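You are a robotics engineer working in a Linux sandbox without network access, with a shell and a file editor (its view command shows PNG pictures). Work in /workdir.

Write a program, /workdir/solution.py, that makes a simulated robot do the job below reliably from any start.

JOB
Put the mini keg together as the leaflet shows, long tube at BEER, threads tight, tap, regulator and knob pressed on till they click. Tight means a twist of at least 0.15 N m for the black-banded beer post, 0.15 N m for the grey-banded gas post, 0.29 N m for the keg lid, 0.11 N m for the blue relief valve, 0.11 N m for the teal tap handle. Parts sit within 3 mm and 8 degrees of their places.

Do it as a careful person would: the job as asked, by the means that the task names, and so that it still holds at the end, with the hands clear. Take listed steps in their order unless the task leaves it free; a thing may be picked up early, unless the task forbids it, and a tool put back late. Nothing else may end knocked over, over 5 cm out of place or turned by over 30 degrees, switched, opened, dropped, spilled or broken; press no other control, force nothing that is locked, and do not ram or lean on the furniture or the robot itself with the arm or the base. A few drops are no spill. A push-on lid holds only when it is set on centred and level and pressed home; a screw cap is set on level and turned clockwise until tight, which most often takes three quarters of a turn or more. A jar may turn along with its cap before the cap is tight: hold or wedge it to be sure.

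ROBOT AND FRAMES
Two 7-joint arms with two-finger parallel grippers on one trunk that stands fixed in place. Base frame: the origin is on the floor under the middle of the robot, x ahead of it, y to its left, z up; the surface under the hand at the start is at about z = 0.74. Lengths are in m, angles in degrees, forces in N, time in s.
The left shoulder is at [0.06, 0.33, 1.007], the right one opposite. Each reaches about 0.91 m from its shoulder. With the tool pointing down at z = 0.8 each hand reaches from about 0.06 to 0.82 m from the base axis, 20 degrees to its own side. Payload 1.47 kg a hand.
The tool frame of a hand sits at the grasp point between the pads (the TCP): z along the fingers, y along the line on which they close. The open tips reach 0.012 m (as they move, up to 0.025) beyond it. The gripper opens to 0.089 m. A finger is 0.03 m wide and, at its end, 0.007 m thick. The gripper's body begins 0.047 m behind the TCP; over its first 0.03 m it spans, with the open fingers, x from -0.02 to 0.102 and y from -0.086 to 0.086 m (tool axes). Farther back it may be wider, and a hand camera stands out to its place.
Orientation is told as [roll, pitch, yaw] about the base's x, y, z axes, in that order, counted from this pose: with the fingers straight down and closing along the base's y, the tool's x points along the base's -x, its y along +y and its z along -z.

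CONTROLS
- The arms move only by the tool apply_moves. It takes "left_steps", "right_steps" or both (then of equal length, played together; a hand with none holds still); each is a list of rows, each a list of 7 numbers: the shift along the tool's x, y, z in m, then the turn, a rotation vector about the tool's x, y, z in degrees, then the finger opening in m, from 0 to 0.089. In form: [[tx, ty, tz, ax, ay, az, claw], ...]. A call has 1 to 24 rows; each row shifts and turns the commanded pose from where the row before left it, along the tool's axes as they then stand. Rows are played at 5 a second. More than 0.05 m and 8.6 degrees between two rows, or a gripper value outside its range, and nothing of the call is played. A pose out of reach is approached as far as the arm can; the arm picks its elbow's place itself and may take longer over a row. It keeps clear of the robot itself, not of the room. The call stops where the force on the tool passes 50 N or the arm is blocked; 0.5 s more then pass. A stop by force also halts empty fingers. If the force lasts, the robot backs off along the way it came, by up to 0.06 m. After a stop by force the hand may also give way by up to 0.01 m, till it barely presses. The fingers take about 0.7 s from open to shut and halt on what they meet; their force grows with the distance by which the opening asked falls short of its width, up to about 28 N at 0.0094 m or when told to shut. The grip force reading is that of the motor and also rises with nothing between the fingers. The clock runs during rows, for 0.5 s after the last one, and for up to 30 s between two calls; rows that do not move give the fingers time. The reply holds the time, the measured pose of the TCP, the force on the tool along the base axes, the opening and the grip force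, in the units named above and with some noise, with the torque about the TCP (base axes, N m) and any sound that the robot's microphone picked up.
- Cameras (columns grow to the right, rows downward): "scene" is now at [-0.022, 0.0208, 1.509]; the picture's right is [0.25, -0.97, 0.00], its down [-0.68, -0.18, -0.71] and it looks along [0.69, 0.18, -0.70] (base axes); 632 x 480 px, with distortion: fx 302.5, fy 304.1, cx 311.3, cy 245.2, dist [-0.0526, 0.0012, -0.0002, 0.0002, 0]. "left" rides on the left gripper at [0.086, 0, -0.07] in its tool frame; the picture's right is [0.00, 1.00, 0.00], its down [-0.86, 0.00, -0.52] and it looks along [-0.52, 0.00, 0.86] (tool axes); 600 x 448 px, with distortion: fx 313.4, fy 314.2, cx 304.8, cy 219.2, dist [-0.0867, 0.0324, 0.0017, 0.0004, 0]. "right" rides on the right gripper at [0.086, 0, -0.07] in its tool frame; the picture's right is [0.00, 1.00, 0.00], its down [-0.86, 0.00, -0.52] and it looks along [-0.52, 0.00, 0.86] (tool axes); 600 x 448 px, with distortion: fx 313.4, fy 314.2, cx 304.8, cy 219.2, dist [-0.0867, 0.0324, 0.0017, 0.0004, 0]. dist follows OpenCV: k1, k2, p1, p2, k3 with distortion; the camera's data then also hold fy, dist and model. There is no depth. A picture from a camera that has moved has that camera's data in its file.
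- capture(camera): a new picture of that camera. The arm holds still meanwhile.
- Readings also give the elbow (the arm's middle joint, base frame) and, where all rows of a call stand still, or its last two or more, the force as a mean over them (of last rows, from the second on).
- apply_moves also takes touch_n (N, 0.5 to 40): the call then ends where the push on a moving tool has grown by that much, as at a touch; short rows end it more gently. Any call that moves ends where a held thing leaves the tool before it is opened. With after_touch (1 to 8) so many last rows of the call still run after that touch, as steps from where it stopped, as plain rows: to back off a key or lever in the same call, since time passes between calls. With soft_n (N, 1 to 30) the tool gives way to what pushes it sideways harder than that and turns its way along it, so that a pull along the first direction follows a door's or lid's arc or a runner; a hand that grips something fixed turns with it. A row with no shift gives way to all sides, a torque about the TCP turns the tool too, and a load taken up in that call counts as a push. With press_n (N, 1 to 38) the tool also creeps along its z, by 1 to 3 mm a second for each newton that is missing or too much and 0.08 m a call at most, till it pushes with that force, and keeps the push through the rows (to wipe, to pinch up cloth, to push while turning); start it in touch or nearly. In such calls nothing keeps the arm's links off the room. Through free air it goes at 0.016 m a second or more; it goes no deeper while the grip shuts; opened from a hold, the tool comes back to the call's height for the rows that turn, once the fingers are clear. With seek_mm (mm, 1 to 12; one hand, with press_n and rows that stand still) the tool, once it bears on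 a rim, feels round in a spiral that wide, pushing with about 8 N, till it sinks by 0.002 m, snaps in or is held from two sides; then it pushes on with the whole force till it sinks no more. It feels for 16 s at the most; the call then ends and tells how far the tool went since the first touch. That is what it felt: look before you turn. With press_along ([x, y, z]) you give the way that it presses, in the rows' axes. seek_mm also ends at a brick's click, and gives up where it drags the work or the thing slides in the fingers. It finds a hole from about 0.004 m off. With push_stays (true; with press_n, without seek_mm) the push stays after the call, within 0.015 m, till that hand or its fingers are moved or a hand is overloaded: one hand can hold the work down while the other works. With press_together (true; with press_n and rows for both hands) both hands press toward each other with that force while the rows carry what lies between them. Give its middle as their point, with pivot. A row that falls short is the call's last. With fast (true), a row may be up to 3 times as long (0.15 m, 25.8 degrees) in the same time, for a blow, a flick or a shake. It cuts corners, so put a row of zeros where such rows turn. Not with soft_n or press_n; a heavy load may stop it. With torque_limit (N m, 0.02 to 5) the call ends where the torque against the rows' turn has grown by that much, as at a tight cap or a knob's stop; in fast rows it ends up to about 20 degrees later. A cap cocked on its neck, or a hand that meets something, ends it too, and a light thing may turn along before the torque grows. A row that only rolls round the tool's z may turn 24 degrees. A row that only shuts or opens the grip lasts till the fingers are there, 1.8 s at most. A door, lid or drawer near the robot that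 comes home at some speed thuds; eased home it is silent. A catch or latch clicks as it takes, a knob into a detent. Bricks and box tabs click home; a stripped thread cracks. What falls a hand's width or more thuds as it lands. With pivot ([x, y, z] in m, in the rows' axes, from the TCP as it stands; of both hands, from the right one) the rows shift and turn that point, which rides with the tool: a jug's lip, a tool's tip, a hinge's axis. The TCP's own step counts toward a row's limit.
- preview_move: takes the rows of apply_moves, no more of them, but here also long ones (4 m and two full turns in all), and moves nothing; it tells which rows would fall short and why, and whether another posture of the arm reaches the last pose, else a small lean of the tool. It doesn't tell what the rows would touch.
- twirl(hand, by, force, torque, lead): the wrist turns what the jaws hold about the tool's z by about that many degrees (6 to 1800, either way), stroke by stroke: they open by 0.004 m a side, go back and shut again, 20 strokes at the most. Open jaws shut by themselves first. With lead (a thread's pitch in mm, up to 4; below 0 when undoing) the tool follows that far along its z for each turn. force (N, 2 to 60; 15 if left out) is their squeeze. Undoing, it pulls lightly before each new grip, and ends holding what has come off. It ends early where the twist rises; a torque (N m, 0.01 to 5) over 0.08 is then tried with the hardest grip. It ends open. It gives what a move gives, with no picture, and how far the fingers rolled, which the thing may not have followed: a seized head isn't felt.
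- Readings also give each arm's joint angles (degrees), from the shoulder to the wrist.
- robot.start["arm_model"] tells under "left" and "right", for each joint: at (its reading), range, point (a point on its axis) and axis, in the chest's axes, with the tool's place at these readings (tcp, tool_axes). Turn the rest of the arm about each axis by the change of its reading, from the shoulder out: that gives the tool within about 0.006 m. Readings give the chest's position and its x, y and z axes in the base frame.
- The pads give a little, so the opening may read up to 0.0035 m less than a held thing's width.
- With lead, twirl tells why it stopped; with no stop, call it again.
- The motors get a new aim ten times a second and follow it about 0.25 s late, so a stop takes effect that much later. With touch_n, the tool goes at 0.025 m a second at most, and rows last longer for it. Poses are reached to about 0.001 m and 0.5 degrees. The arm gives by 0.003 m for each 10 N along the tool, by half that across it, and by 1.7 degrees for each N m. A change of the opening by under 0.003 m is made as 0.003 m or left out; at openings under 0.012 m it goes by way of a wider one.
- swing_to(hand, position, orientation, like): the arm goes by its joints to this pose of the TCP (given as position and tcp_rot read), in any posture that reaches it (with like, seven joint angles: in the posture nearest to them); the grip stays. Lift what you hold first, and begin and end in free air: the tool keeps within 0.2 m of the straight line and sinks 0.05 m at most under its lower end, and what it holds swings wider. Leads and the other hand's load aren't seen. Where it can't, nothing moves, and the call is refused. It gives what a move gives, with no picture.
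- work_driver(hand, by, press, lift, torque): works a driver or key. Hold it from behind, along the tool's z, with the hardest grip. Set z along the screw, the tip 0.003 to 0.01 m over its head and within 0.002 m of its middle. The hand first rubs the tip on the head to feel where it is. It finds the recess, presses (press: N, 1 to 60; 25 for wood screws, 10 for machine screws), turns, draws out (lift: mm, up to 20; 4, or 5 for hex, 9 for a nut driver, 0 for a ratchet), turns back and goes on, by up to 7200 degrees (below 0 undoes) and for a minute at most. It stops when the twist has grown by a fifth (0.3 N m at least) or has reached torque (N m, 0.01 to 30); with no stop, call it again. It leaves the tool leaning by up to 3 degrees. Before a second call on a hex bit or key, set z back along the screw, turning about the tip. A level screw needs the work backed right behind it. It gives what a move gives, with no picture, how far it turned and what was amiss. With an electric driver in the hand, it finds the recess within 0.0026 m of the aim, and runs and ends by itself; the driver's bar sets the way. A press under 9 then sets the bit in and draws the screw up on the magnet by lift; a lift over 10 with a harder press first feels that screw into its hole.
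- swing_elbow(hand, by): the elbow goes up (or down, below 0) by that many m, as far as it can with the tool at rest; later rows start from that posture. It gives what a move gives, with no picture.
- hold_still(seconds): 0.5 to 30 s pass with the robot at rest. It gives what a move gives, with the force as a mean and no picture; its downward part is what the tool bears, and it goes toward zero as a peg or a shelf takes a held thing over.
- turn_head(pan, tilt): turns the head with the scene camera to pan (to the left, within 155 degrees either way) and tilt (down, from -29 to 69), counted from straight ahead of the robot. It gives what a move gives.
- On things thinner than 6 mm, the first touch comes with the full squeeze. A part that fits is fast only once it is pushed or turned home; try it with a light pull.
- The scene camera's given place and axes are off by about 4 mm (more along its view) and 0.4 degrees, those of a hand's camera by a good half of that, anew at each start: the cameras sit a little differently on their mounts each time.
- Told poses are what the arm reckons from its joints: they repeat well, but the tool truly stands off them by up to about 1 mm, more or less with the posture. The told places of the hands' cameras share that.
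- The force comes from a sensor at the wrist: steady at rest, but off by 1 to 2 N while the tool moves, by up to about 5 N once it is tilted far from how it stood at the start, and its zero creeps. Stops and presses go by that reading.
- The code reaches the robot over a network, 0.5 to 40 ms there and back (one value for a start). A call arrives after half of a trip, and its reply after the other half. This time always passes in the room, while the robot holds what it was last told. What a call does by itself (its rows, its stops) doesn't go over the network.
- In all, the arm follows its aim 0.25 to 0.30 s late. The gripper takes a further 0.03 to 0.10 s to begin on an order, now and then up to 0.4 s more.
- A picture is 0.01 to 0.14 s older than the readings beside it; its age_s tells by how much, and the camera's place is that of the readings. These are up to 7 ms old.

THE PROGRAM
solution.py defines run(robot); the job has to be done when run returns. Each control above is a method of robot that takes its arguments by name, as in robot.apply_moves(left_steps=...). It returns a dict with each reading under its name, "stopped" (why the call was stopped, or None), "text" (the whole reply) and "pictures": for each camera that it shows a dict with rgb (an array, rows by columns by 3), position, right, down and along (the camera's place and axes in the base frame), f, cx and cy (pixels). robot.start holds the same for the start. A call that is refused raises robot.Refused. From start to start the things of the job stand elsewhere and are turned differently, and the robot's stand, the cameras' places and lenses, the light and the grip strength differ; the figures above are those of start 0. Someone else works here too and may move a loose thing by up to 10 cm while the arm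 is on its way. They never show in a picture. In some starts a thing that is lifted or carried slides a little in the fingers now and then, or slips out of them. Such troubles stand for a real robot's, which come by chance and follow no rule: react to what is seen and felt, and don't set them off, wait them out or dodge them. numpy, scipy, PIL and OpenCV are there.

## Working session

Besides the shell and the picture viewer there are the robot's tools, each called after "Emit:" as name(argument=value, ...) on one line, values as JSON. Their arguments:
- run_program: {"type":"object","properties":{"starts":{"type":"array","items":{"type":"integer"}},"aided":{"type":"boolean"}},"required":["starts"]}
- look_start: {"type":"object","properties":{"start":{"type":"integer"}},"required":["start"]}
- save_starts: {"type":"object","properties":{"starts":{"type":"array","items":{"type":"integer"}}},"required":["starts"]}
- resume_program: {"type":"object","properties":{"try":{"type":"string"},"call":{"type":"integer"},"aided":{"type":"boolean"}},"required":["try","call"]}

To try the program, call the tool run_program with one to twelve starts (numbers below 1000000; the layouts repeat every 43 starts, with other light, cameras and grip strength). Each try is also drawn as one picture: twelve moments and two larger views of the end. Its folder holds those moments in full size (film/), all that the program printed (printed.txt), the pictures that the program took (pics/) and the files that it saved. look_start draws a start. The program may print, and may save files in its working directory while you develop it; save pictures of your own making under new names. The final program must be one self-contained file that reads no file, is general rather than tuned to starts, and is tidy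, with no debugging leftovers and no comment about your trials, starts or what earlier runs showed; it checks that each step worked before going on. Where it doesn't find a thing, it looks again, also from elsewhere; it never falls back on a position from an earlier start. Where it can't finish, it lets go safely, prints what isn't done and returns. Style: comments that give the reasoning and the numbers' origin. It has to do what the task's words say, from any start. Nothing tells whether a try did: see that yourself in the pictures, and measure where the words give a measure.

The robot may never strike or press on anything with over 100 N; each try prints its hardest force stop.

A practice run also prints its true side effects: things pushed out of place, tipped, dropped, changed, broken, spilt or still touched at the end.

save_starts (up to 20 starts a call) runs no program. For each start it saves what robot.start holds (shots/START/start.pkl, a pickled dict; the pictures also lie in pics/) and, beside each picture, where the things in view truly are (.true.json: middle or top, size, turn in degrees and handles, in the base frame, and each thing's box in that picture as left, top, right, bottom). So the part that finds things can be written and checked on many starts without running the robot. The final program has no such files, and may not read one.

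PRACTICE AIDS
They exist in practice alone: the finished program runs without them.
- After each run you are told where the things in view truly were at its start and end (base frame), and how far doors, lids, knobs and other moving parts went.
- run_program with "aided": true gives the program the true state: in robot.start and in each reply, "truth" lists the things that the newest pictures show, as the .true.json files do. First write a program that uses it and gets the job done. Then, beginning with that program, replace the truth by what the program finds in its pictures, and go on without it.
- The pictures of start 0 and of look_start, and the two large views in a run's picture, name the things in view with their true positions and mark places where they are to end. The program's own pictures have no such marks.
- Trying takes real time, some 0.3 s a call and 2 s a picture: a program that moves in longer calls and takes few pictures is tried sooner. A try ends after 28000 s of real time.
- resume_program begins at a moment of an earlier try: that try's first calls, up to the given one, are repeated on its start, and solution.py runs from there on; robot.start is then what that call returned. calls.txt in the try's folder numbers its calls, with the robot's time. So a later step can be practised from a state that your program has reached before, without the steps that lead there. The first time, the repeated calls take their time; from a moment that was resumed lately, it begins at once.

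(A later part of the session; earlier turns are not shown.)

```bash
cd /workdir; cat src/a_head.py src/b1_shape.py src/b2_steps.py src/b3_hand.py
```

```text
"""Assembles the mini keg in the leaflet's order with two arms and their hand cameras.

Every part is a turned solid. It is found by matching its outline and paint in pictures, taken with a
grip that is planned round the other things, looked at again over its place, set down by touch, and
then screwed tight or pressed home. Lengths are in m, angles in degrees. The sizes of the keg and its
parts were measured on the kit; those of the robot come from its description.
"""
from collections import namedtuple
from functools import lru_cache

import cv2
import numpy as np
from scipy.optimize import least_squares
from scipy.spatial.transform import Rotation

MM = 0.001
UP = np.array([0.0, 0.0, 1.0])
TABLE = 0.74


class Mishap(Exception):
    """A step did not go as planned; it is tried again after a new look."""


def wrap(angle):
    return (angle + 180.0) % 360.0 - 180.0


def unit(v):
    return v / np.maximum(np.linalg.norm(v, axis=-1, keepdims=True), 1e-12)


def level(azimuth):
    """Horizontal unit vector(s) at an azimuth."""
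    a = np.radians(azimuth)
    return np.stack([np.cos(a), np.sin(a), 0 * a], -1)


def bearing(v):
    return np.degrees(np.arctan2(v[..., 1], v[..., 0]))


def at_height(point, z):
    return np.array([point[0], point[1], z])


def apart(a, b):
    """Horizontal distance."""
    return np.linalg.norm(a[..., :2] - b[..., :2], axis=-1)


def mesh(*lines):
    return np.stack(np.meshgrid(*lines, indexing="ij"), -1).reshape(-1, len(lines))


def around(span, step):
    return np.arange(-round(span / step), round(span / step) + 1) * step


def square_grid(span, step):
    """Horizontal offsets."""
    return mesh(around(span, step), around(span, step), [0.0])


# ---------------------------------------------------------------------------------------------- shapes

PAINTS = ["steel", "dark", "grey", "white", "red", "blue", "teal", "yellow"]


class Shape:
    """A turned solid. Bands are (top, radius below, radius above, paint) in mm from the foot up;
    bores are the radii of the openings in its foot and its top."""

    def __init__(self, bands, bores=(0, 0), ring=False):
        lows = [0] + [band[0] for band in bands[:-1]]
        self.bands = [(z * MM, top * MM, r0 * MM, r1 * MM, paint) for z, (top, r0, r1, paint) in zip(lows, bands)]
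        self.bores = [r * MM for r in bores]
        self.ring = ring
        self.height = self.bands[-1][1]
        self.radius = max(max(band[2:4]) for band in self.bands)
        self.templates = {}

    def radius_at(self, z):
        heights = [h for band in self.bands for h in (band[0], band[1] - 1e-6)]
        return np.interp(z, heights, [r for band in self.bands for r in band[2:4]], left=0, right=0)

    def skin(self, foot, axis):
        """Rings of points over the surface."""
        first = unit(np.cross(axis, level(90.0) if abs(axis[2]) > 0.5 else UP))
        ring = level(np.arange(0, 360, 30.0)) @ [first, np.cross(axis, first), axis]
        return foot + np.vstack([ring * max(r0, r1) + axis * z for z0, z1, r0, r1, _ in self.bands
                                 for z in np.linspace(z0, z1, 2 + int((z1 - z0) / 0.03))])

    def in_sight(self, points, eye):
        """Marches from each point toward the eye and tells whether the solid is out of the way."""
        rays = points[:, None] + unit(eye - points)[:, None] * np.geomspace(0.7 * MM, 0.15, 24)[:, None]
        return (np.hypot(rays[..., 0], rays[..., 1]) > self.radius_at(rays[..., 2]) - 0.1 * MM).all(1)

    def outline(self, eye, spacing):
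        """Points and tangents on the contours and rims seen from an eye in the shape's xz plane."""
        points, tangents = [], []

        def facing(z, r, slope, cosine):
            return eye[0] * cosine - r - slope * (eye[2] - z) > 0

        def rim(z, r, slopes=None):
            count = max(8, int(2 * np.pi * r / spacing))
            out = level((np.arange(count) + 0.5) * 360 / count)
            if slopes:  # a smooth joint shows only where the surface turns away there
                out = out[facing(z, r, slopes[0], out[:, 0]) != facing(z, r, slopes[1], out[:, 0])]
            points.append(out * r + UP * z)
            tangents.append(np.cross(UP, out) * 2 * np.pi * r / count)

        below = None
        for z0, z1, r0, r1, paint in self.bands:
            slope, count = (r1 - r0) / (z1 - z0), min(14, max(1, round((z1 - z0) / spacing)))
            z = z0 + (np.arange(count) + 0.5) * (z1 - z0) / count
            cosine = (r0 + slope * (eye[2] - z0)) / max(eye[0], 1e-6)
            for side in (-1, 1) if abs(cosine) < 1 else ():
                out = level(side * np.degrees(np.arccos(cosine)))
                points.append(np.outer(r0 + slope * (z - z0), out) + np.outer(z, UP))
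                tangents.append(np.tile((out * slope + UP) * (z1 - z0) / count, (count, 1)))
            step = below is not None and abs(below[0] - r0) > 0.4 * MM
            rim(z0, r0, (below[1], slope) if below and not step and below[2] == paint else None)
            if step:
                rim(z0, below[0])
            below = (r1, slope, paint)
        rim(self.height, below[0])
        for z, r in zip((0, self.height), self.bores):
            if r:
                rim(z, r)
        points, tangents = np.vstack(points), np.vstack(tangents)
        seen = self.in_sight(points, eye)
        return points[seen], tangents[seen]

    def patches(self, eye, count):
        """Points spread evenly over what the eye sees of the surface, with normals and paints."""
        rings = []  # height, radius, normal's radial and axial part, area, paint
        inner = self.bores[0]
        rings += [] if self.ring or not inner else [(0, inner / 2, 0, -1, inner ** 2, "dark")]
        below = "dark"
        for z0, z1, r0, r1, paint in self.bands + [(self.height, self.height, self.bores[1], 0, None)]:
            for share in (0.3, 0.7):
                r = inner + share * (r0 - inner)
                rings.append((z0, r, 0, np.sign(inner - r0), r * abs(r0 - inner), paint if r0 > inner else below))
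                if paint:
                    r = r0 + share * (r1 - r0)
                    rings.append((z0 + share * (z1 - z0), r, 1, (r0 - r1) / (z1 - z0), r * (z1 - z0), paint))
            inner, below = r1, paint
        if self.bores[1] and not self.ring:
            rings.append((self.height, self.bores[1] / 2, 0, 1, self.bores[1] ** 2, "dark"))
        out = level(np.arange(7.5, 360, 15.0))
        points = np.vstack([out * r + UP * z for z, r, *_ in rings])
        normals = np.vstack([(out * radial + UP * axial) * area for _, _, radial, axial, area, _ in rings])
        paints = np.repeat([PAINTS.index(ring[5] or "dark") for ring in rings], len(out))
        shown = np.maximum((normals * unit(eye - points)).sum(1), 0) * self.in_sight(points, eye)
        picks = np.searchsorted(np.cumsum(shown), (np.arange(count) + 0.5) / count * shown.sum())
        return points[picks], unit(normals[picks]), paints[picks]

    def template(self, angle, distance, fine):
        """Outline and patches for an eye at this angle (degrees) off the axis and this distance from the middle."""
        key = (angle, distance, fine)
        if key not in self.templates:
            eye = UP * self.height / 2 + distance * np.array([np.sin(np.radians(angle)), 0, np.cos(np.radians(angle))])
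            spacing = max(self.radius / 3, 3 * MM) / (2.5 if fine else 1)
            self.templates[key] = self.outline(eye, spacing) + self.patches(eye, 48 if fine else 20)
        return self.templates[key]


def tube_shape(length):
    return Shape([(length - 5, 3.8, 3.8, "steel"), (length, 7, 7, "steel")], (2.6, 2.6))


def post_shape(band):
    return Shape([(18, 12.9, 12.9, "steel"), (25, 10.8, 10.8, band), (37, 9.7, 9.7, "steel"), (40, 9.7, 8, "steel")],
                 (7, 3))


SHAPES = {
    "long tube": tube_shape(145),
    "short tube": tube_shape(39),
    "poppet": Shape([(8, 2.3, 2.3, "white"), (17, 6.4, 6.4, "steel"), (19, 6.2, 6.2, "white"), (25, 6.2, 3, "white")]),
    "gas post": post_shape("grey"),
    "beer post": post_shape("dark"),
    "gasket": Shape([(6, 29, 29, "red")], (24, 24), ring=True),
    "lid": Shape([(18, 29, 29, "steel")], (23, 4.2)),
    "valve": Shape([(6, 3.5, 3.5, "yellow"), (18, 10.5, 10.5, "blue"), (21, 10.5, 8, "blue")]),
    "tap": Shape([(14, 15.8, 15.8, "dark"), (31, 13.5, 13.5, "dark"), (50.8, 10.5, 10.5, "steel"),
                  (52.5, 10.5, 8.7, "steel"), (64, 3.7, 3.7, "steel")], (10, 0)),
    "regulator": Shape([(14, 15.9, 15.9, "grey"), (31.4, 13.4, 13.4, "grey"), (50, 13.7, 13.7, "steel"),
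                        (52.3, 13.7, 12.3, "steel"), (63.5, 4, 4, "yellow")], (10, 0)),
    "handle": Shape([(10, 10.5, 10.5, "teal"), (45, 10.5, 13, "teal"), (51.5, 13, 12.3, "teal"), (55, 12.3, 7.5, "teal")],
                    (4.5, 0)),
    "knob": Shape([(10, 14, 14, "yellow"), (15, 14, 12.5, "yellow")], (3.7, 0)),
}
PORT = Shape([(12, 8, 8, "steel")], (0, 4.3))
NECK = Shape([(16, 23, 23, "steel")], (0, 19.7))
BARREL = Shape([(168, 102, 102, "steel")], (0, 97))
FLANGE = Shape([(12, 8, 8, "steel"), (17, 7, 7, "steel")], (0, 2.6))  # a port with its tube in
# What sticks out sideways: its shape, how far from the axis it begins and at what height.
NOSES = {"tap": (Shape([(36, 4.2, 4.2, "steel")]), 11 * MM, 42 * MM),
         "regulator": (Shape([(11, 11, 11, "steel")]), 14 * MM, 41 * MM)}


# ---------------------------------------------------------------------------------------------- the job

DECK = 0.9  # the keg's top plate
STAND = 0.768  # top of the block that holds the long tube and the poppets
# Places across the keg, to the left of its neck as seen from the front, where the labels are.
BEER, MIDDLE, GAS = -0.068, 0.0, 0.068

# Heights of a part's foot: where it meets what takes it, where it comes to rest when set on, and where it ends.
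# A thread has its pitch and the twist that the job asks for.
Step = namedtuple("Step", "kind site entry rest home fixing pitch twist", defaults=(None, 0, 0))
STEPS = [
    Step("long tube", BEER, 0.912, 0.772, 0.772),
    Step("short tube", GAS, 0.912, 0.878, 0.878),
    Step("poppet", BEER, 0.917, 0.909, 0.909),
    Step("poppet", GAS, 0.917, 0.909, 0.909),
    Step("gas post", GAS, 0.934, 0.9045, 0.900, "screw", 1.5 * MM, 0.15),
    Step("beer post", BEER, 0.934, 0.9045, 0.900, "screw", 1.5 * MM, 0.15),
    Step("gasket", MIDDLE, 0.916, 0.915, 0.900),
    Step("lid", MIDDLE, 0.916, 0.913, 0.906, "screw", 3 * MM, 0.29),
    Step("valve", MIDDLE, 0.924, 0.922, 0.918, "screw", 1.1 * MM, 0.11),
    Step("tap", BEER, 0.940, 0.928, 0.927, "snap"),
    Step("regulator", GAS, 0.940, 0.928, 0.927, "snap"),
    Step("handle", BEER, 0.991, 0.9855, 0.979, "screw", 3 * MM, 0.11),
    Step("knob", GAS, 0.991, 0.980, 0.979, "snap"),
]

# How each part is taken, in mm: its width between the pads, and how high over its foot the fingers'
# lowest corner stays. That is as low as the place on the keg allows: the posts' fingers pass over the
# keg's rim, and the tubes hang by their flanges. The gasket is taken by its wall, so it stays round.
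GRIPS = {"long tube": (14, 137), "short tube": (14, 31), "poppet": (12, 10), "gas post": (25, 10.5),
         "beer post": (25, 10.5), "gasket": (9.5, 1), "lid": (58, 5), "valve": (21, 7.5), "tap": (27, 18),
         "regulator": (28, 18), "handle": (26, 26), "knob": (28, 3)}
PINS = {"tap": (8, 53.5), "regulator": (7, 53.5)}
IN_STAND = {"long tube": 0.748, "poppet": 0.760}  # height of the foot
WALL = 24.2 * MM  # from the gasket's middle to the middle between two flat pads on its wall


class Piece:
    """A part and how it stands: its foot, its axis toward the top, and which way its spout or gauge points."""

    def __init__(self, kind, foot, axis=UP, nose=None):
        self.kind, self.shape = kind, SHAPES[kind]
        self.foot, self.axis, self.nose = foot, axis, nose

    @property
    def middle(self):
        return self.foot + self.axis * self.shape.height / 2

    def moved(self, turn, shift):
        return Piece(self.kind, turn @ self.foot + shift, turn @ self.axis, None if self.nose is None else turn @ self.nose)

    def solids(self):
        """The turned solids that it is made of, each as shape, foot and axis."""
        yield self.shape, self.foot, self.axis
        if self.nose is not None:
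            shape, out, height = NOSES[self.kind]
            yield shape, self.foot + self.axis * height + self.nose * out, self.nose

    def points(self):
        return np.vstack([shape.skin(foot, axis) for shape, foot, axis in self.solids()])

    def columns(self):
        """What it takes up, as columns from the table: the ends of a line, a radius round it, a top."""
        for shape, foot, axis in self.solids():
            top = foot + axis * shape.height
            yield [*foot[:2], *top[:2], shape.radius, max(foot[2], top[2]) + shape.radius * np.hypot(*axis[:2])]


# ---------------------------------------------------------------------------------------------- the hand
# A pose is x, y, z of the TCP, the heading of the side that bears the camera, and the tilt of the
# fingers from straight down toward that heading. So the fingers always close along a level line.

CAMERA = np.array([0.086, 0.0, -0.07])
CAMERA_AXES = np.array([[0, 1, 0], [-0.856, 0, -0.517], [-0.517, 0, 0.856]]).T  # right, down, along
SHUT_TIP = np.array([0.015, 0.0, 0.0224])  # the middle of the shut fingers' front edge, as the camera sees it
REACH = 0.638  # of the 0.648 that upper arm and forearm span


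def tool_axes(heading, tilt):
    ahead, angle = level(heading), np.radians(tilt)[..., None]
    x, z = np.cos(angle) * ahead + np.sin(angle) * UP, np.sin(angle) * ahead - np.cos(angle) * UP
    return np.stack([x, np.cross(z, x), z], -1)


def axes_of(poses):
    return tool_axes(poses[..., 3], poses[..., 4])


def shifted(poses, shift):
    return poses + np.append(shift, [0, 0])


def tip_depth(gap):
    """How far the finger tips reach beyond the TCP: they ride on 55 mm links, 12 mm beyond it when open."""
    return np.sqrt(0.055 ** 2 - (gap / 2 - 0.009) ** 2) - 0.030


def finger_boxes(gap):
    """The fingers as boxes (low corner, high corner) in the tool frame, measured from the pad's face and tip."""
    boxes = []
    for half, inner, outer, back, front in ((15, 0, 7, 10, 0), (15, 0, 11, 38, 10), (14, 1, 22, 48, 38),
                                            (14, 3, 36, 59, 48), (10, 3, 49, 85, 59)):
        box = np.array([[-half, inner, -back], [half, outer, -front]]) * MM + [0, gap / 2, tip_depth(gap)]
        boxes += [box, np.sort(box * [1, -1, 1], axis=0)]
    return boxes


# The gripper's body in two steps, the box on its back, the camera and its bracket, the round wrist as a cross.
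BODY_BOXES = np.array([[[-23, -53, -85], [23, 53, -46]], [[-30, -50, -180], [30, 50, -85]],
                       [[-55, -16, -118], [-30, 16, -80]], [[76, -14, -97], [110, 14, -64]],
                       [[40, -6, -120], [76, 6, -96]], [[-39, -16, -290], [39, 16, -130]],
                       [[-28, -30, -290], [28, 30, -180]]]) * MM


def corners(box):
    return mesh(*box.T)


@lru_cache(None)
def hand_points(gap):
    """Points over the hand's surface, closer together than a part is wide where it can meet one."""
    points = []
    for box in finger_boxes(gap) + list(BODY_BOXES):
        spacing = 0.016 if box[1, 2] > -0.07 else 0.028
        grid = mesh(*[np.linspace(low, high, 2 + int((high - low) / spacing)) for low, high in box.T])
        points.append(grid[((grid == box[0]) | (grid == box[1])).any(1)])
    return np.vstack(points)


def clearance(points, columns):
    """For each set of points, the least distance to the columns; below 0 inside one."""
    least = np.full(len(points), 0.1)
    x, y, z = np.moveaxis(points.astype(np.float32), -1, 0)
    lowest = z.min(1)
    for x0, y0, x1, y1, radius, top in columns:
        near = np.flatnonzero(lowest < top + 0.04)
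        dx, dy, run_x, run_y = x[near] - x0, y[near] - y0, x1 - x0, y1 - y0
        share = np.clip((dx * run_x + dy * run_y) / (run_x ** 2 + run_y ** 2 + 1e-9), 0, 1)
        beside, above = np.hypot(dx - share * run_x, dy - share * run_y) - radius, z[near] - top
        distance = np.hypot(beside.clip(0), above.clip(0)) + np.maximum(beside, above).clip(None, 0)
        least[near] = np.minimum(least[near], distance.min(1))
    return least


class Hold:
    """A standing part in the frame of a hand that takes it with this tilt, its nose turned from the heading."""

    def __init__(self, kind, tilt, turn=0.0, grip=None, slack=0.007):
        self.width, lowest = np.multiply(grip or GRIPS[kind], MM)
        # Open, the pads leave the slack to each side. From the rise on, the tips are over the part and its foot shows.
        self.opening = self.width + 2 * slack
        self.rise = max(0.035, SHAPES[kind].height - lowest + 0.015)
        # A tilted pad takes the part near its lower corner, 4 mm from its edge at the least.
        aside = -np.clip(0.024 * np.tan(np.radians(tilt)), -0.011, 0.011)
        height = lowest + (0.015 - abs(aside)) * abs(np.sin(np.radians(tilt)))
        back = tool_axes(0.0, tilt).T
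        foot = np.array([aside, WALL if kind == "gasket" else 0, tip_depth(self.width)]) - back @ UP * height
        self.piece = Piece(kind, foot, back @ UP, back @ level(turn) if kind in NOSES else None)

    @property
    def tilt(self):
        """The hand's tilt at which the part is upright."""
        return np.degrees(np.arctan2(self.piece.axis[0], -self.piece.axis[2]))

    def heading(self, nose):
        """The hand's heading at which the upright part's nose points that way."""
        return bearing(nose) - bearing(tool_axes(0.0, self.tilt) @ self.piece.nose)

    def poses(self, feet, headings):
        """The hand's poses that stand the part on these feet."""
        tilts = np.full(len(headings), self.tilt)
        return np.column_stack([feet - tool_axes(headings, tilts) @ self.piece.foot, headings, tilts])
```

```bash
cd /workdir; cat src/c_view.py src/d_fit.py
```

```text
# ---------------------------------------------------------------------------------------------- pictures

class View:
    """One picture, freed of its distortion, with maps of edge direction and of paint."""

    def __init__(self, picture, mount=np.zeros(6), hand=None):
        self.hand = hand  # position and axes of the tool that bears the camera
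        self.focal = np.array([picture["f"], picture.get("fy", picture["f"])])
        self.centre = np.array([picture["cx"], picture["cy"]])
        # A hand camera's told place is up to 3 mm at odds with the told TCP, by which the arm is steered.
        position, axes = (hand[0] + hand[1] @ CAMERA, hand[1] @ CAMERA_AXES) if hand else (
            np.array(picture["position"], float), np.column_stack([picture["right"], picture["down"], picture["along"]]))
        left, _, right = np.linalg.svd(axes)
        self.told = position, left @ right
        self.remount(mount)
        lens = np.array([[self.focal[0], 0, self.centre[0]], [0, self.focal[1], self.centre[1]], [0, 0, 1]])
        size = picture["rgb"].shape[1::-1]
        maps = cv2.initUndistortRectifyMap(lens, np.array(picture.get("dist", np.zeros(5))), None, lens, size, cv2.CV_32F)
        self.rgb = cv2.remap(picture["rgb"], *maps, cv2.INTER_CUBIC, borderMode=cv2.BORDER_REPLICATE).astype(np.float32)
        self.open = np.ones(self.rgb.shape[:2], np.float32)
        self.edges = {False: self.edge_map(1.0), True: self.edge_map(0.0)}
        self.paints = self.paint_maps()

    def remount(self, mount):
        """Applies the mount's error: a shift and a turn in the camera's own axes."""
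        position, axes = self.told
        self.position = position + axes @ mount[:3]
        self.axes = axes @ Rotation.from_rotvec(mount[3:]).as_matrix()

    def edge_map(self, blur):
        """Edge direction as a doubled-angle vector whose length saturates with the relative contrast."""
        smooth = cv2.GaussianBlur(self.rgb, (0, 0), 0.7)
        local = cv2.GaussianBlur(self.rgb.mean(2), (0, 0), 3)[..., None] + 12
        gx, gy = (cv2.Scharr(smooth, cv2.CV_32F, *d, scale=1 / 32) / local for d in ((1, 0), (0, 1)))
        tensor = np.dstack([(gx * gx - gy * gy).sum(2), 2 * (gx * gy).sum(2), (gx * gx + gy * gy).sum(2)])
        if blur:
            tensor = cv2.GaussianBlur(tensor, (0, 0), blur)
        power = tensor[..., 2:] + 1e-9
        return tensor[..., :2] / (np.sqrt(power) * (np.sqrt(power) + 0.12) if not blur else power + 0.08 ** 2)

    def paint_maps(self):
        """How much each pixel looks like each of PAINTS. In log colour ratios the wood lies at
        red/green 0.25 and blue/green -0.6, bare metal near 0 and 0; light is relative to the surroundings."""
        logs = np.log(cv2.GaussianBlur(self.rgb, (0, 0), 0.7).clip(0) + 4)
        red, blue = logs[..., 0] - logs[..., 1], logs[..., 2] - logs[..., 1]
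        light = logs.max(2)
        around = cv2.medianBlur(cv2.resize(light * 45, None, fx=0.25, fy=0.25).astype(np.uint8), 25)
        self.light = light = light - cv2.resize(around, light.shape[::-1]) / np.float32(45)

        def ramp(value, low, high):
            return np.clip((value - low) / (high - low), 0, 1)

        plain = ramp(blue, -0.42, -0.2) * ramp(blue, 0.45, 0.25) * ramp(abs(red), 0.3, 0.18)
        return np.stack([plain * ramp(light, -1.8, -1.3), ramp(light, -0.45, -1.0),
                         np.maximum(plain, ramp(light, -0.2, -0.6) * ramp(red, 0.4, 0.3)), plain * ramp(light, -0.2, 0.15),
                         ramp(red, 0.6, 0.8), ramp(blue, 0.2, 0.45) * ramp(red, -0.1, -0.35),
                         ramp(red, -0.25, -0.55) * ramp(abs(blue), 0.45, 0.25),
                         ramp(blue, -1.0, -1.5) * ramp(light, -0.25, 0.05) * ramp(red, 0.45, 0.33)])

    def hide(self, points):
        """Leaves the outline of these points out of all matching."""
        cv2.fillConvexPoly(self.open, cv2.convexHull(self.project(points).clip(-5e3, 5e3).astype(np.int32)), 0)

    def project(self, points):
        local = (points - self.position) @ self.axes
        return local[..., :2] / np.maximum(local[..., 2:], 1e-3) * self.focal + self.centre

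    def ray(self, pixels):
        flat = (pixels - self.centre) / self.focal
        return np.concatenate([flat, np.ones_like(flat[..., :1])], -1) @ self.axes.T

    @staticmethod
    def sample(image, pixels):
        return cv2.remap(image, pixels.astype(np.float32), None, cv2.INTER_LINEAR)

    def frames(self, shape, feet, axes, fine):
        """Groups poses by the angle under which they are seen; yields their indices, frames and template."""
        sight = self.position - feet - axes * shape.height / 2
        distance = np.linalg.norm(sight, axis=1)
        along = (sight * axes).sum(1)
        toward = unit(sight - axes * along[:, None] + 1e-9)
        frames = np.stack([toward, np.cross(axes, toward), axes], 1)
        angle = np.degrees(np.arccos(np.clip(along / distance, -1, 1)))
        # A fine search is local, so one template serves it and the score has no jumps.
        angle = np.full(len(feet), np.round(np.median(angle) / 2) * 2) if fine else np.round(angle / 8) * 8
        reach = round(float(np.median(distance)), 2) if fine else 0.3
        for value in np.unique(angle):
            group = np.flatnonzero(angle == value)
            for chunk in np.array_split(group, len(group) // 4000 + 1):
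                yield chunk, frames[chunk], shape.template(value, reach, fine)

    def follows(self, points, tangents, fine, hidden_too=False):
        """For each set of points on lines: how well the picture's edges follow them (-1 to 1), and the share in view."""
        pixels = self.project(points)
        run = self.project(points + tangents) - pixels
        length = np.linalg.norm(run, axis=-1) + 1e-6
        shown = length if hidden_too else self.sample(self.open, pixels) * length
        edge = self.sample(self.edges[fine], pixels)
        agree = edge[..., 0] * (run[..., 1] ** 2 - run[..., 0] ** 2) - 2 * edge[..., 1] * run[..., 0] * run[..., 1]
        return (agree / length ** 2 * shown).sum(1) / (shown.sum(1) + 1e-6), shown.sum(1) / length.sum(1)

    def match(self, shape, feet, axes, fine=False):
        """The same for the outline of a shape in each of many poses."""
        fit, seen = np.zeros(len(feet)), np.zeros(len(feet))
        for index, frames, (points, tangents, *_) in self.frames(shape, feet, np.broadcast_to(axes, feet.shape), fine):
            fit[index], seen[index] = self.follows(feet[index, None] + points @ frames, tangents @ frames, fine)
        return fit, seen

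    def colour(self, shape, feet, axes):
        """For each pose, the share of the surface that has the right paint. Polished steel mirrors
        the wood from its sides, so it counts only where it faces up."""
        share = np.zeros(len(feet))
        height, width = self.open.shape
        for index, frames, (_, _, points, normals, paints) in self.frames(shape, feet, np.broadcast_to(axes, feet.shape), False):
            pixels = np.round(self.project(feet[index, None] + points @ frames)).astype(int)
            column, row = pixels[..., 0].clip(0, width - 1), pixels[..., 1].clip(0, height - 1)
            weight = np.where((paints == 0) & (frames[:, :, 2] @ normals.T < 0.7), 0, self.open[row, column])
            weight *= (column == pixels[..., 0]) & (row == pixels[..., 1])
            share[index] = (self.paints[paints, row, column] * weight).sum(1) / (weight.sum(1) + 0.3)
        return share


# ---------------------------------------------------------------------------------------------- finding things

def search(score, start, stages):
    """Grid searches, each round the best of the one before. A stage tells whether it uses the fine
    edges, then a span and a step for each parameter. Returns the best parameters and their score."""
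    for fine, *ranges in stages:
        grid = start + mesh(*[around(*pair) for pair in ranges])
        values = score(grid, fine)
        start = grid[values.argmax()]
    return start, values.max()


def flat_stages(span, *still):
    """Stages for a search in x and y down to 0.1 mm; a pixel is about 0.5 mm at close range."""
    return [(fine, (reach, step), (reach, step), *still)
            for fine, reach, step in ((False, span, 0.7 * MM), (True, 1.2 * MM, 0.3 * MM), (True, 0.3 * MM, 0.1 * MM))]


def locate(view, shape, foot, span, axis=UP):
    """The shape's place near that foot, at the same height, and how well it fits there."""
    def score(feet, fine):
        fit, seen = view.match(shape, feet, axis, fine)
        return fit * np.minimum(seen / 0.6, 1)
    return search(score, foot, flat_stages(span, (0, 1)))


def finger_tip(views):
    """The pixel at which the tip of the shut fingers shows, the same in all pictures of one hand."""
    points = SHUT_TIP + np.vstack([mesh([0], [-6.2, 6.2], np.arange(-13, 0, 2)), mesh([0], [-5.5, -4, -2.5, 2.5, 4, 5.5], [0])]) * MM
    tangents = np.array([[0, 0, 2]] * 14 + [[0, 2, 0]] * 6) * MM

    def score(shifts, fine):
        return sum(view.follows(view.hand[0] + (points + shifts[:, None]) @ view.hand[1].T, tangents @ view.hand[1].T, fine, True)[0]
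                   for view in views)
    shift, _ = search(score, np.zeros(3), [(False, (0, 1), (0.007, 0.3 * MM), (0.011, 0.5 * MM)),
                                           (True, (0, 1), (0.5 * MM, 0.05 * MM), (MM, 0.1 * MM))])
    return views[0].project(views[0].hand[0] + views[0].hand[1] @ (SHUT_TIP + shift))


class Keg:
    """Where the keg stands (x, y and the way its back faces) and what is on it so far."""

    def __init__(self):
        self.place = np.zeros(3)
        self.tops = {BEER: (PORT, DECK), MIDDLE: (NECK, DECK), GAS: (PORT, DECK)}  # shape and its foot's height

    def site(self, site, z, places=None):
        places = self.place if places is None else places
        return places * [1, 1, 0] + site * level(places[..., 2] + 90) + z * UP

    def columns(self):
        middle, back, left = self.site(MIDDLE, 0), level(self.place[2]), level(self.place[2] + 90)
        yield [*middle[:2], *middle[:2], 0.102, DECK]
        rim = middle + 0.0995 * level(np.arange(0, 361, 20.0))
        yield from ([*a[:2], *b[:2], 0.003, 0.908] for a, b in zip(rim, rim[1:]))
        yield [*(middle + 0.09 * back + 0.045 * left)[:2], *(middle + 0.09 * back - 0.045 * left)[:2], 0.014, 0.947]
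        for site, (shape, z) in self.tops.items():
            yield [*self.site(site, 0)[:2], *self.site(site, 0)[:2], shape.radius, z + shape.height]

    def hides(self, eye, points):
        """Whether the lines of sight to these points run through the barrel."""
        middle, sight = self.site(MIDDLE, 0), eye - points
        below_top = np.clip((DECK - points[:, 2]) / sight[:, 2], 0, 1)
        nearest = ((middle - points) * sight)[:, :2].sum(1) / ((sight[:, :2] ** 2).sum(1) + 1e-9)
        return (apart(points + sight * np.clip(nearest, 0, below_top)[:, None], middle) < 0.102) & (below_top > 0)

    def score(self, views, places, fine=False, barrel=False):
        total, weight = 0.0, 0.5
        features = list(self.tops.items()) + ([(MIDDLE, (BARREL, TABLE))] * 2 if barrel else [])
        for view in views:
            for site, (shape, z) in features:
                fit, seen = view.match(shape, self.site(site, z, places), UP, fine)
                total, weight = total + fit * seen, weight + seen
        return total / weight

    def spot(self, view):
        """Finds the barrel anywhere on the table in front of the robot, in the head's picture."""
        def score(feet, fine):
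            fit, seen = view.match(BARREL, feet, UP, fine)
            return fit * seen
        foot, fit = search(score, np.array([0.6, 0, TABLE]),
                           [(False, (0.27, 0.003), (0.4, 0.003), (0, 1)), (True, (0.003, MM), (0.003, MM), (0, 1))])
        self.place[:2] = foot[:2]
        return fit

    def fit(self, views, span, turn):
        """The place that suits what is on top of the keg best, within that span and turn, and its score."""
        return search(lambda places, fine: self.score(views, places, fine), self.place,
                      [(False, (span, 1.5 * MM), (span, 1.5 * MM), (turn, 1.5)),
                       (True, (1.2 * MM, 0.4 * MM), (1.2 * MM, 0.4 * MM), (min(turn, 1), 0.5))])

    def calibrate(self, views, tip):
        """Fits the keg's place together with the error of the camera's mount, which views from three
        sides and the pixel of the shut fingers' tip tell apart. The mount is off by some 3 mm and
        0.005 rad; the finger tip is good to half a pixel, the keg, through the arm's own errors, to one."""
        unknowns = np.append(np.zeros(6), self.place)
        for span in (0.009, 0.002):
            sightings = []
            for view in views:
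                for site, (shape, z) in self.tops.items():
                    foot, fit = locate(view, shape, self.site(site, z), span)
                    if fit > 0.25:
                        sightings.append((view, site, z + shape.height, view.project(foot + UP * shape.height)))

            def misfit(x):
                for view in views:
                    view.remount(x[:6])
                pixels = [view.project(self.site(site, z, x[6:])) - pixel for view, site, z, pixel in sightings]
                fingers = views[0].project(views[0].hand[0] + views[0].hand[1] @ SHUT_TIP) - tip
                return np.concatenate([np.ravel(pixels), fingers / 0.5, x[:3] / 0.003, x[3:6] / 0.005])

            if len(sightings) < 6:
                raise Mishap("the keg's openings were not seen")
            unknowns = least_squares(misfit, unknowns, x_scale=[MM] * 8 + [0.1], loss="soft_l1", f_scale=2).x
            misfit(unknowns)
            self.place = unknowns[6:]
        return unknowns[:6]


class Leaflet:
    """The leaflet, 0.42 wide, leans back by 30 degrees on a riser 0.1 high; parts can stand close to it.
    Its place is the middle of the riser's front edge and the way its back faces."""
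    LINES = np.array([[[0, -0.22, 0.828], [0, 0.22, 0.828]], [[0.007, -0.21, 0.84], [0.007, 0.21, 0.84]],
                      [[0.007, -0.21, 0.84], [0.16, -0.21, 1.105]], [[0.007, 0.21, 0.84], [0.16, 0.21, 1.105]],
                      [[0.16, -0.21, 1.105], [0.16, 0.21, 1.105]]])

    def __init__(self):
        self.place = np.array([2.0, 0, 0])

    def fit(self, views, start, span, turn):
        run = (self.LINES[:, 1] - self.LINES[:, 0]) / 20
        points = (self.LINES[:, :1] + run[:, None] * np.arange(0.5, 20)[:, None]).reshape(-1, 3)

        def score(places, fine):
            frames = np.stack([level(places[:, 2]), level(places[:, 2] + 90), 0 * places + UP], 1)
            world, tangents = (places * [1, 1, 0])[:, None] + points @ frames, np.repeat(run, 20, 0) @ frames
            fits = np.array([view.follows(world, tangents, fine) for view in views])
            return fits.prod(1).sum(0) / (fits[:, 1].sum(0) + 0.3)
        self.place, fit = search(score, start, [(False, (span, span / 16), (span, span / 16), (turn, turn / 8)),
                                                (True, (span / 16, span / 64), (span / 16, span / 64), (1, 0.5))])
        return fit

    def clearance(self, points):
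        offset = points - self.place * [1, 1, 0]
        back, aside, z = offset @ level(self.place[2]), offset @ level(self.place[2] + 90), points[..., 2]
        face = np.maximum(np.maximum(-back, z - 1.105), (z - 0.84) * 0.5 - back * 0.866)
        return np.maximum(face, abs(aside) - 0.22).min(1)


def likeness(views, keg, kind, feet, axes=UP, noses=None, fine=False):
    """How much the pictures look as if that part stood there: edge fit times paint, averaged over the
    views that show the place. About 0.5 for the right part, under 0.25 for bare wood."""
    shape, total, weight = SHAPES[kind], 0.0, 0.3
    for view in views:
        fit, seen = view.match(shape, feet, axes, fine)
        if noses is not None:
            nose, out, height = NOSES[kind]
            more, shown = view.match(nose, feet + axes * height + noses * out, noses, fine)
            fit = (fit + 0.5 * more * shown) / 1.5
        share = (seen > 0.6) * seen * ~keg.hides(view.position, feet + axes * shape.height * 0.8)
        total, weight = total + share * fit * view.colour(shape, feet, axes), weight + share
    return total / weight


def standing(views, keg, kind, spots, count):
    """The likeliest places among the spots for an upright part, each with its score."""
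    shape, paint = SHAPES[kind], np.zeros(len(spots))
    for view in views:
        near = np.flatnonzero((abs(view.project(spots) - view.centre) < view.centre + 20).all(1))
        if len(near):
            paint[near] = np.maximum(paint[near], view.colour(shape, spots[near], UP))
    spots = (spots[paint > 0.25][:, None] + mesh([-MM, MM], [-MM, MM], [0])).reshape(-1, 3)
    scores, found = likeness(views, keg, kind, spots) if len(spots) else np.zeros(1), []
    while len(found) < count and scores.max() > 0.05:
        foot = spots[scores.argmax()]
        scores[apart(spots, foot) < 0.015] = 0
        found.append(refit(views, keg, Piece(kind, foot), 0.002))
    return found


def in_hand(view, held):
    """The held part as the picture shows it, in the tool frame. The pads keep it in their middle, but it
    can sit elsewhere along them, and the long tube, which hangs by its thin flange, can lean either way."""
    position, axes = view.hand
    along, top = unit(np.cross(held.axis, [0, 1, 0])), held.foot + held.axis * held.shape.height
    lean = 7 if held.kind == "long tube" else 0

    def posed(x):
        axis = Rotation.from_rotvec(np.outer(x[:, 1], along) + np.outer(x[:, 2], [0, 1, 0]), degrees=True).apply(held.axis)
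        return top + np.outer(x[:, 0], along) - axis * held.shape.height, axis

    def score(x, fine):
        feet, axis = posed(x)
        feet = position + feet @ axes.T
        fit, seen = view.match(held.shape, feet, axis @ axes.T, fine)
        if lean:  # a tube's end is little of its outline, but it alone tells the lean toward the camera
            out = level(np.linspace(-60, 60, 7)) @ [unit(along * along[0]), [0, 1, 0], [0, 0, 0]] @ axes.T
            fit += 0.3 * view.follows(feet[:, None] + 3.8 * MM * out, np.cross(axes @ held.axis, out) * MM, fine)[0]
        return fit * np.minimum(seen / 0.6, 1) - 0.02 * (x[:, 0] / 0.003) ** 2 - 0.002 * x[:, 2] ** 2
    best, fit = search(score, np.zeros(3), [(False, (0.004, 0.5 * MM), (lean, 0.4), (lean, 0.4)),
                                            (True, (0.5 * MM, 0.1 * MM), (lean / 14, 0.1), (lean / 14, 0.1))])
    feet, axis = posed(best[None])
    return Piece(held.kind, feet[0], axis[0], held.nose) if fit > 0.2 else held


def refit(views, keg, piece, span):
    """Fits an upright part's place within that span, and its nose's way. Returns its score and the part."""
    foot, score = search(lambda feet, fine: likeness(views, keg, piece.kind, feet), piece.foot,
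                         [(False, (span, 0.7 * MM), (span, 0.7 * MM), (0, 1))])
    if piece.kind not in NOSES:
        return score, Piece(piece.kind, foot)

    def with_nose(x, fine):
        return likeness(views, keg, piece.kind, x[:, :3], UP, level(x[:, 3]), fine)
    best, score = search(with_nose, np.append(foot, 0), [(False, (MM, MM), (MM, MM), (0, 1), (180, 4))])
    return score, Piece(piece.kind, best[:3], UP, level(best[3]))
```

```bash
cd /workdir; cat src/e_arm.py src/f_plan.py
```

```text
# ---------------------------------------------------------------------------------------------- the arms

class Arm:
    """One arm with its camera."""

    def __init__(self, robot, side):
        self.robot, self.side, self.sign = robot, side, 1 if side == "left" else -1
        self.shoulder = np.array([0.06, 0.33 * self.sign, 1.007])
        self.reply = robot.start
        self.aim = self.position, self.axes  # the commanded pose, which the rows build on
        self.claw = min(self.gap, 0.089)
        self.mount = np.zeros(6)
        self.held = None  # the part in the fingers, in the tool frame
        self.parked = False

    def reading(self, name):
        return np.array(self.reply[f"{self.side}_{name}"], float)

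    @property
    def gap(self):
        return float(self.reading("finger_gap"))

    @property
    def position(self):
        return self.reading("position")

    @property
    def axes(self):
        return Rotation.from_euler("xyz", self.reading("tcp_rot"), degrees=True).as_matrix() * [-1, 1, -1]

    @property
    def pose(self):
        """The commanded pose. Its heading is not wrapped: it counts the turns of the last joint."""
        position, axes = self.aim
        rough = self.azimuth(position) + self.sign * self.reading("joint angles")[6]
        heading = rough + wrap(bearing(axes[:, 1]) + 90 - rough)
        return np.array([*position, heading, np.degrees(np.arctan2(axes[2, 0], -axes[2, 2]))])

    @property
    def load(self):
        """The held part in the base frame."""
        return self.held.moved(self.axes, self.position)

    def azimuth(self, points):
        return bearing(points[..., :3] - self.shoulder)

    def stretch(self, poses):
        """How far shoulder and wrist are apart. The wrist lies 0.247 behind the TCP and 0.076 beside the tool's axis."""
        fingers = axes_of(poses)[..., 2]
        span = poses[..., :3] - 0.247 * fingers - self.shoulder
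        along = (span * fingers).sum(-1)
        return np.hypot(np.linalg.norm(span - along[..., None] * fingers, axis=-1) - 0.076, along)

    def within_reach(self, poses):
        """Draws poses that lie too far out toward the shoulder."""
        poses = poses.copy()
        for _ in range(8):
            excess = np.maximum(self.stretch(poses) - REACH, 0)
            poses[..., :3] -= level(self.azimuth(poses)) * excess[..., None]
        return poses

    def points(self, poses, gap, extra=()):
        """The hand, further points of the tool frame, and the underside of the forearm at each pose."""
        axes = axes_of(poses)
        hand = poses[:, None, :3] + np.vstack([hand_points(round(gap, 3)), *extra]) @ axes.transpose(0, 2, 1)
        fingers = axes[:, :, 2]
        back = self.shoulder - poses[:, :3] + 0.247 * fingers
        wrist = self.shoulder - back + 0.076 * unit(back - fingers * (back * fingers).sum(1, keepdims=True))
        # The forearm is 45 mm in radius; the elbow lies at least 60 mm over the middle of the line to the shoulder.
        spine = wrist[:, None] + (self.shoulder + 0.12 * UP - wrist)[:, None] * np.linspace(0, 0.5, 8)[:, None]
        across = unit(np.cross(back, UP))[:, None]
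        return np.hstack([hand] + [spine + 0.045 * (across * np.sin(a) - UP * np.cos(a)) for a in (-1.4, -0.7, 0, 0.7, 1.4)])

    def call(self, control, aim=None, **arguments):
        """The arm rests up to 0.5 mm off its aim, so the aim is reckoned from the rows and only drawn a
        third of the way to the reading. After a stop, or far off, the robot has put it where the tool is."""
        try:
            self.reply = getattr(self.robot, control)(**arguments)
        except self.robot.Refused as refusal:
            raise Mishap(f"{control} was refused: {refusal}")
        self.aim, stopped = (self.position, self.axes), self.reply["stopped"]
        if aim and not stopped:
            shift, turn = self.position - aim[0], Rotation.from_matrix(aim[1].T @ self.axes).as_rotvec()
            if np.linalg.norm(shift) < 0.002 and np.linalg.norm(turn) < 0.025:
                self.aim = aim[0] + shift / 3, aim[1] @ Rotation.from_rotvec(turn / 3).as_matrix()
        if self.held and "left the tool" in (stopped or ""):
            raise Mishap(f"the {self.held.kind} slipped out")
        return stopped

    def play(self, poses, claws=None, **options):
        """Goes through the poses; returns why it was stopped, or None."""
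        return self.send([(pose[:3], axes_of(pose)) for pose in poses], claws, **options)

    def send(self, frames, claws=None, **options):
        self.parked = False
        claws = np.broadcast_to(self.claw if claws is None else claws, len(frames)).clip(0, 0.089)
        for first in range(0, len(frames), 24):
            rows, (position, axes) = [], self.aim
            for (there, turned), self.claw in zip(frames[first:first + 24], claws[first:]):
                turn = Rotation.from_matrix(axes.T @ turned).as_rotvec(degrees=True)
                rows.append(np.round([*axes.T @ (there - position), *turn, self.claw], 6).tolist())
                position, axes = there, turned
            stopped = self.call("apply_moves", (position, axes), **{f"{self.side}_steps": rows}, **options)
            if stopped:
                return stopped
        return None

    def stay(self, rows=2, claw=None, **options):
        """Rows that stand still: to work the fingers, to press, or to read a mean force."""
        return self.send([self.aim] * rows, claw, **options)

    def line(self, goal, stride=0.03, turn=7.0, settle=0, **options):
        """Moves straight to the pose."""
        return self.play(between(self.pose, goal, stride, turn) + [goal] * settle, **options)

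    def lower(self, depth, force, stride=0.002):
        """Goes straight down until it touches something with that force; tells whether it did."""
        return self.line(shifted(self.pose, -depth * UP), stride, touch_n=force) is not None

    def press(self, force, **options):
        """Presses straight down and lets up again. Tells whether something clicked."""
        self.stay(1 if options else 8, press_n=force, press_along=(self.axes.T @ -UP).tolist(), **options)
        clicked = "heard" in self.reply["text"]
        # The arm gives by 0.3 mm a newton along the tool and by half that across it, so the aim lies beyond the reading.
        load = self.axes.T @ self.reading("contact_force")
        self.aim = self.position - self.axes @ (load * [0.15, 0.15, 0.3]) * MM, self.axes
        self.send([(self.position, self.axes)] * 2)
        if self.reading("contact_force")[2] > 6:
            self.line(shifted(self.pose, self.reading("contact_force")[2] * 0.3 * MM * UP), settle=1)
        return clicked

    def twist(self, point):
        """The torque on the hand about the upright through that point, against a clockwise turn."""
        return -(self.reading("wrist_torque") + np.cross(self.position - point, self.reading("contact_force")))[2]

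    def raise_elbow(self):
        """The elbow wanders as the arm works, which uses up the wrist's range; this takes it back up."""
        if abs(self.reading("joint angles")[2]) > 40:
            self.call("swing_elbow", hand=self.side, by=0.3)

    def look(self):
        """A picture from the hand, with the fingers left out of all matching."""
        self.reply = {**self.reply, **self.robot.capture(camera=self.side)}
        view = View(self.reply["pictures"][self.side], self.mount, (self.position, self.axes))
        for box in finger_boxes(self.gap):
            view.hide(self.position + corners(box + np.array([[-MM], [MM]])) @ self.axes.T)
        return view

    def viewpoint(self, target, heading, tilt, height):
        """A pose with the camera at that height over the target, which then shows above the finger tips."""
        axes = tool_axes(heading, tilt)
        sight = axes @ unit(np.array([-0.34, 0, 1]))
        return self.within_reach(np.array([*target + sight * height / sight[2] - axes @ CAMERA, heading, tilt], float))


def between(start, goal, stride, turn):
    """Poses in even steps from just after the start to the goal."""
    change = goal - start
    count = int(np.ceil(max(np.linalg.norm(change[:3]) / stride, np.hypot(*change[3:]) / turn, 1)))
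    return [start + change * share for share in np.arange(1, count + 1) / count]


# ---------------------------------------------------------------------------------------------- planning

WRIST = 165  # how far the heading may lie off the arm's own azimuth: the last joint has 175 either way
Move = namedtuple("Move", "cost arm hold pick place goal")


class Room:
    """What stands on the table, and the choice of grips and poses among it."""

    def __init__(self, arms):
        self.arms = arms
        self.keg, self.leaflet = Keg(), Leaflet()
        self.loose = []  # the parts that are not on the keg yet
        self.fixtures = []
        self.stand = []

    def fence(self):
        """Keeps the hands away from the neighbouring kits and their cards, half a metre to each side of the keg."""
        x, y = self.keg.place[:2]
        for side, card in ((-1, 0.54), (1, 0.6)):
            self.fixtures += [[x - 0.3, y + side * 0.68, x + 0.4, y + side * 0.68, 0.1, 0.95],
                              [x + 0.29, y + side * card, x + 0.29, y + side * 0.9, 0.09, 1.0]]

    def note_stand(self):
        """The stand shows by what is in it: the long tube at one end, a poppet at the other."""
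        feet = np.array([piece.foot for piece in self.loose if TABLE + 0.005 < piece.foot[2] and piece.axis[2] > 0.9])
        if len(feet) > 1:
            spans = apart(feet[:, None], feet)
            a, b = feet[list(np.unravel_index(spans.argmax(), spans.shape))]
            if 0.08 < spans.max() < 0.16:
                reach = unit(at_height(b - a, 0)) * (0.152 - spans.max())
                self.stand = [[*(a - reach)[:2], *(b + reach)[:2], 0.034, STAND]]

    def clearance(self, points, without=None):
        """For each set of points, the least distance to anything on the table but that part."""
        parts = [column for piece in self.loose if piece is not without for column in piece.columns()]
        columns = parts + list(self.keg.columns()) + self.fixtures + self.stand
        return np.minimum(clearance(points, columns), self.leaflet.clearance(points))

    def costs(self, arm, poses, hold, rise, without=None):
        """How awkward each pose is for working on the held part there; infinite where it can't be done."""
        off_arm = abs(wrap(poses[:, 3] - arm.azimuth(poses)))
        stretch = np.maximum(arm.stretch(poses), arm.stretch(shifted(poses, rise * UP)))
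        costs, able = np.full(len(poses), np.inf), np.flatnonzero((off_arm <= WRIST) & (stretch <= REACH))
        if len(able):
            sight = CAMERA + (hold.piece.middle - CAMERA) * np.linspace(0, 0.6, 6)[:, None]
            points = arm.points(poses[able], hold.opening, [sight])
            room = self.clearance(points, without)
            costs[able] = (np.where(room > 0.5 * MM, 3 * (1 - room.clip(0, 0.02) / 0.02) ** 2, np.inf)
                           + (off_arm[able] / 170) ** 4 + 15 * (stretch[able] - 0.6).clip(0)
                           + 5 * (0.33 - stretch[able]).clip(0))
        return costs

    def best_pose(self, arm, hold, goal, rise, without=None, prefer=None):
        """The best pose of the hand for the held part standing as the goal does, and its cost."""
        headings = np.arange(0, 360, 7.5) if hold.piece.nose is None else np.array([hold.heading(goal.nose)])
        poses = hold.poses(goal.foot, headings)
        costs = self.costs(arm, poses, hold, rise, without)
        if prefer == "room to turn":  # a screw's first stroke follows at once, clockwise
            free = np.isfinite(costs) & (wrap(headings - arm.azimuth(poses)) > 15 - WRIST)
            run = np.cumprod([np.roll(free, shift) for shift in range(24)], axis=0).sum(0)
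            costs = costs + 2 * (1 - run / 24) ** 2
        elif prefer is not None:
            costs = costs + abs(wrap(headings - prefer)) / 300
        return costs.min(), poses[costs.argmin()]

    def holds(self, piece):
        """The ways to take the part, the plainest first, each with its cost."""
        for tilt in (0, 5, -5, 10, -10, 15, 20, -20, 25, 30, -30, 35, 40, 45, 50, 55):
            if piece.kind != "gasket" or abs(tilt) <= 10:
                for turn in (0, 180) if piece.kind in NOSES else (0,):
                    yield abs(tilt) / 15, Hold(piece.kind, tilt, turn)
        # With the spout or gauge in the way of the fingers, the pin on top can be taken from any side.
        for tilt in (0, 10, -10, 20, 30, 40, 50) if piece.kind in NOSES else ():
            for turn in np.arange(0, 360, 15.0):
                yield 3 + abs(tilt) / 15, Hold(piece.kind, tilt, turn, PINS[piece.kind])

    def move(self, piece, goal, step=None, arms=None):
        """The best way to take the part and stand it as the goal does, or None."""
        best = None
        for cost, hold in self.holds(piece):
            for arm in arms or self.arms:
                total = cost + 0.3 * arm.parked
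                if best and total >= best.cost:
                    continue
                if step:
                    placing, place = self.best_pose(arm, hold, goal, step.entry - goal.foot[2] + 0.015, piece,
                                                    "room to turn" if step.fixing == "screw" else None)
                else:
                    placing, place = self.best_pose(arm, hold, goal, 0.04, piece)
                if total + placing < (best.cost if best else np.inf):
                    picking, pick = self.best_pose(arm, hold, piece, hold.rise, piece, place[3])
                    if total + placing + picking < (best.cost if best else np.inf):
                        best = Move(total + placing + picking, arm, hold, pick, place, goal)
        return best

    def goal(self, step):
        """The part as it rests on its place; a tube as far down as the fingers can go with it."""
        held_up = 0.004 if "tube" in step.kind else 0.002 if step.kind == "gasket" else 0
        nose = level(self.keg.place[2] + 180) if step.kind in NOSES else None
        return Piece(step.kind, self.keg.site(step.site, step.rest + held_up), UP, nose)

    def free_spots(self, piece):
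        """Places on the table's near half, roomiest first, where a part can be put down to change the grip."""
        spots = self.keg.site(MIDDLE, TABLE) + mesh(np.arange(-0.17, -0.02, 0.02), around(0.26, 0.02), [0])
        room, found = self.clearance(spots[:, None] + 0.015 * UP, piece) - 0.1 * abs(spots[:, 1]), []
        while len(found) < 4 and room.max() > piece.shape.radius:
            found.append(spots[room.argmax()])
            room[apart(spots, found[-1]) < 0.08] = -1
        return found

    def plan(self, piece, step):
        """The next move for a part: onto the keg, or else to a spot from where that is easy."""
        direct = self.move(piece, self.goal(step), step)
        if direct and direct.cost < 9:
            return direct
        best, least = direct, direct.cost if direct else np.inf
        for spot in self.free_spots(piece):
            for nose in level(np.arange(0, 360, 45.0)) if piece.kind in NOSES else [None]:
                between_stop = Piece(piece.kind, spot, UP, nose)
                first = self.move(piece, between_stop)
                second = first and first.cost + 3 < least and self.move(between_stop, self.goal(step), step)
                if second and first.cost + second.cost + 3 < least:
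                    best, least = first, first.cost + second.cost + 3
        if not best:
            raise Mishap(f"no grip reaches the {piece.kind}")
        return best

    def swing(self, arm, hold, foot, through=None):
        """The widest range of headings, highest first, over which the hand can turn the part on its axis."""
        headings = arm.azimuth(foot) + around(WRIST - 5, 10)
        free = np.isfinite(self.costs(arm, hold.poses(foot, headings), hold, 0.01))
        edges = np.flatnonzero(np.diff([0, *free, 0])).reshape(-1, 2)
        ranges = [(headings[end - 1], headings[first]) for first, end in edges]
        if through is not None:
            ranges = [(high, low) for high, low in ranges if low - 10 <= through <= high + 10] or [(through, through)]
        return max(ranges, key=lambda pair: pair[0] - pair[1], default=(0, 0))

    def turner(self, kind, foot, arm, hold):
        """The arm and the hold that turn a part on the keg in the fewest strokes, the present ones if they are nearly as good."""
        def cost(pair):
            high, low = self.swing(*pair, foot)
            return 360 / max(high - low - 40, 1) + abs(pair[1].tilt) / 4 + 0.6 * (pair[1] is not hold) + 0.6 * (pair[0] is not arm)
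        return min([(arm, hold)] + [(other, Hold(kind, tilt)) for other in self.arms for tilt in (0, 5, 10, 15)], key=cost)
```

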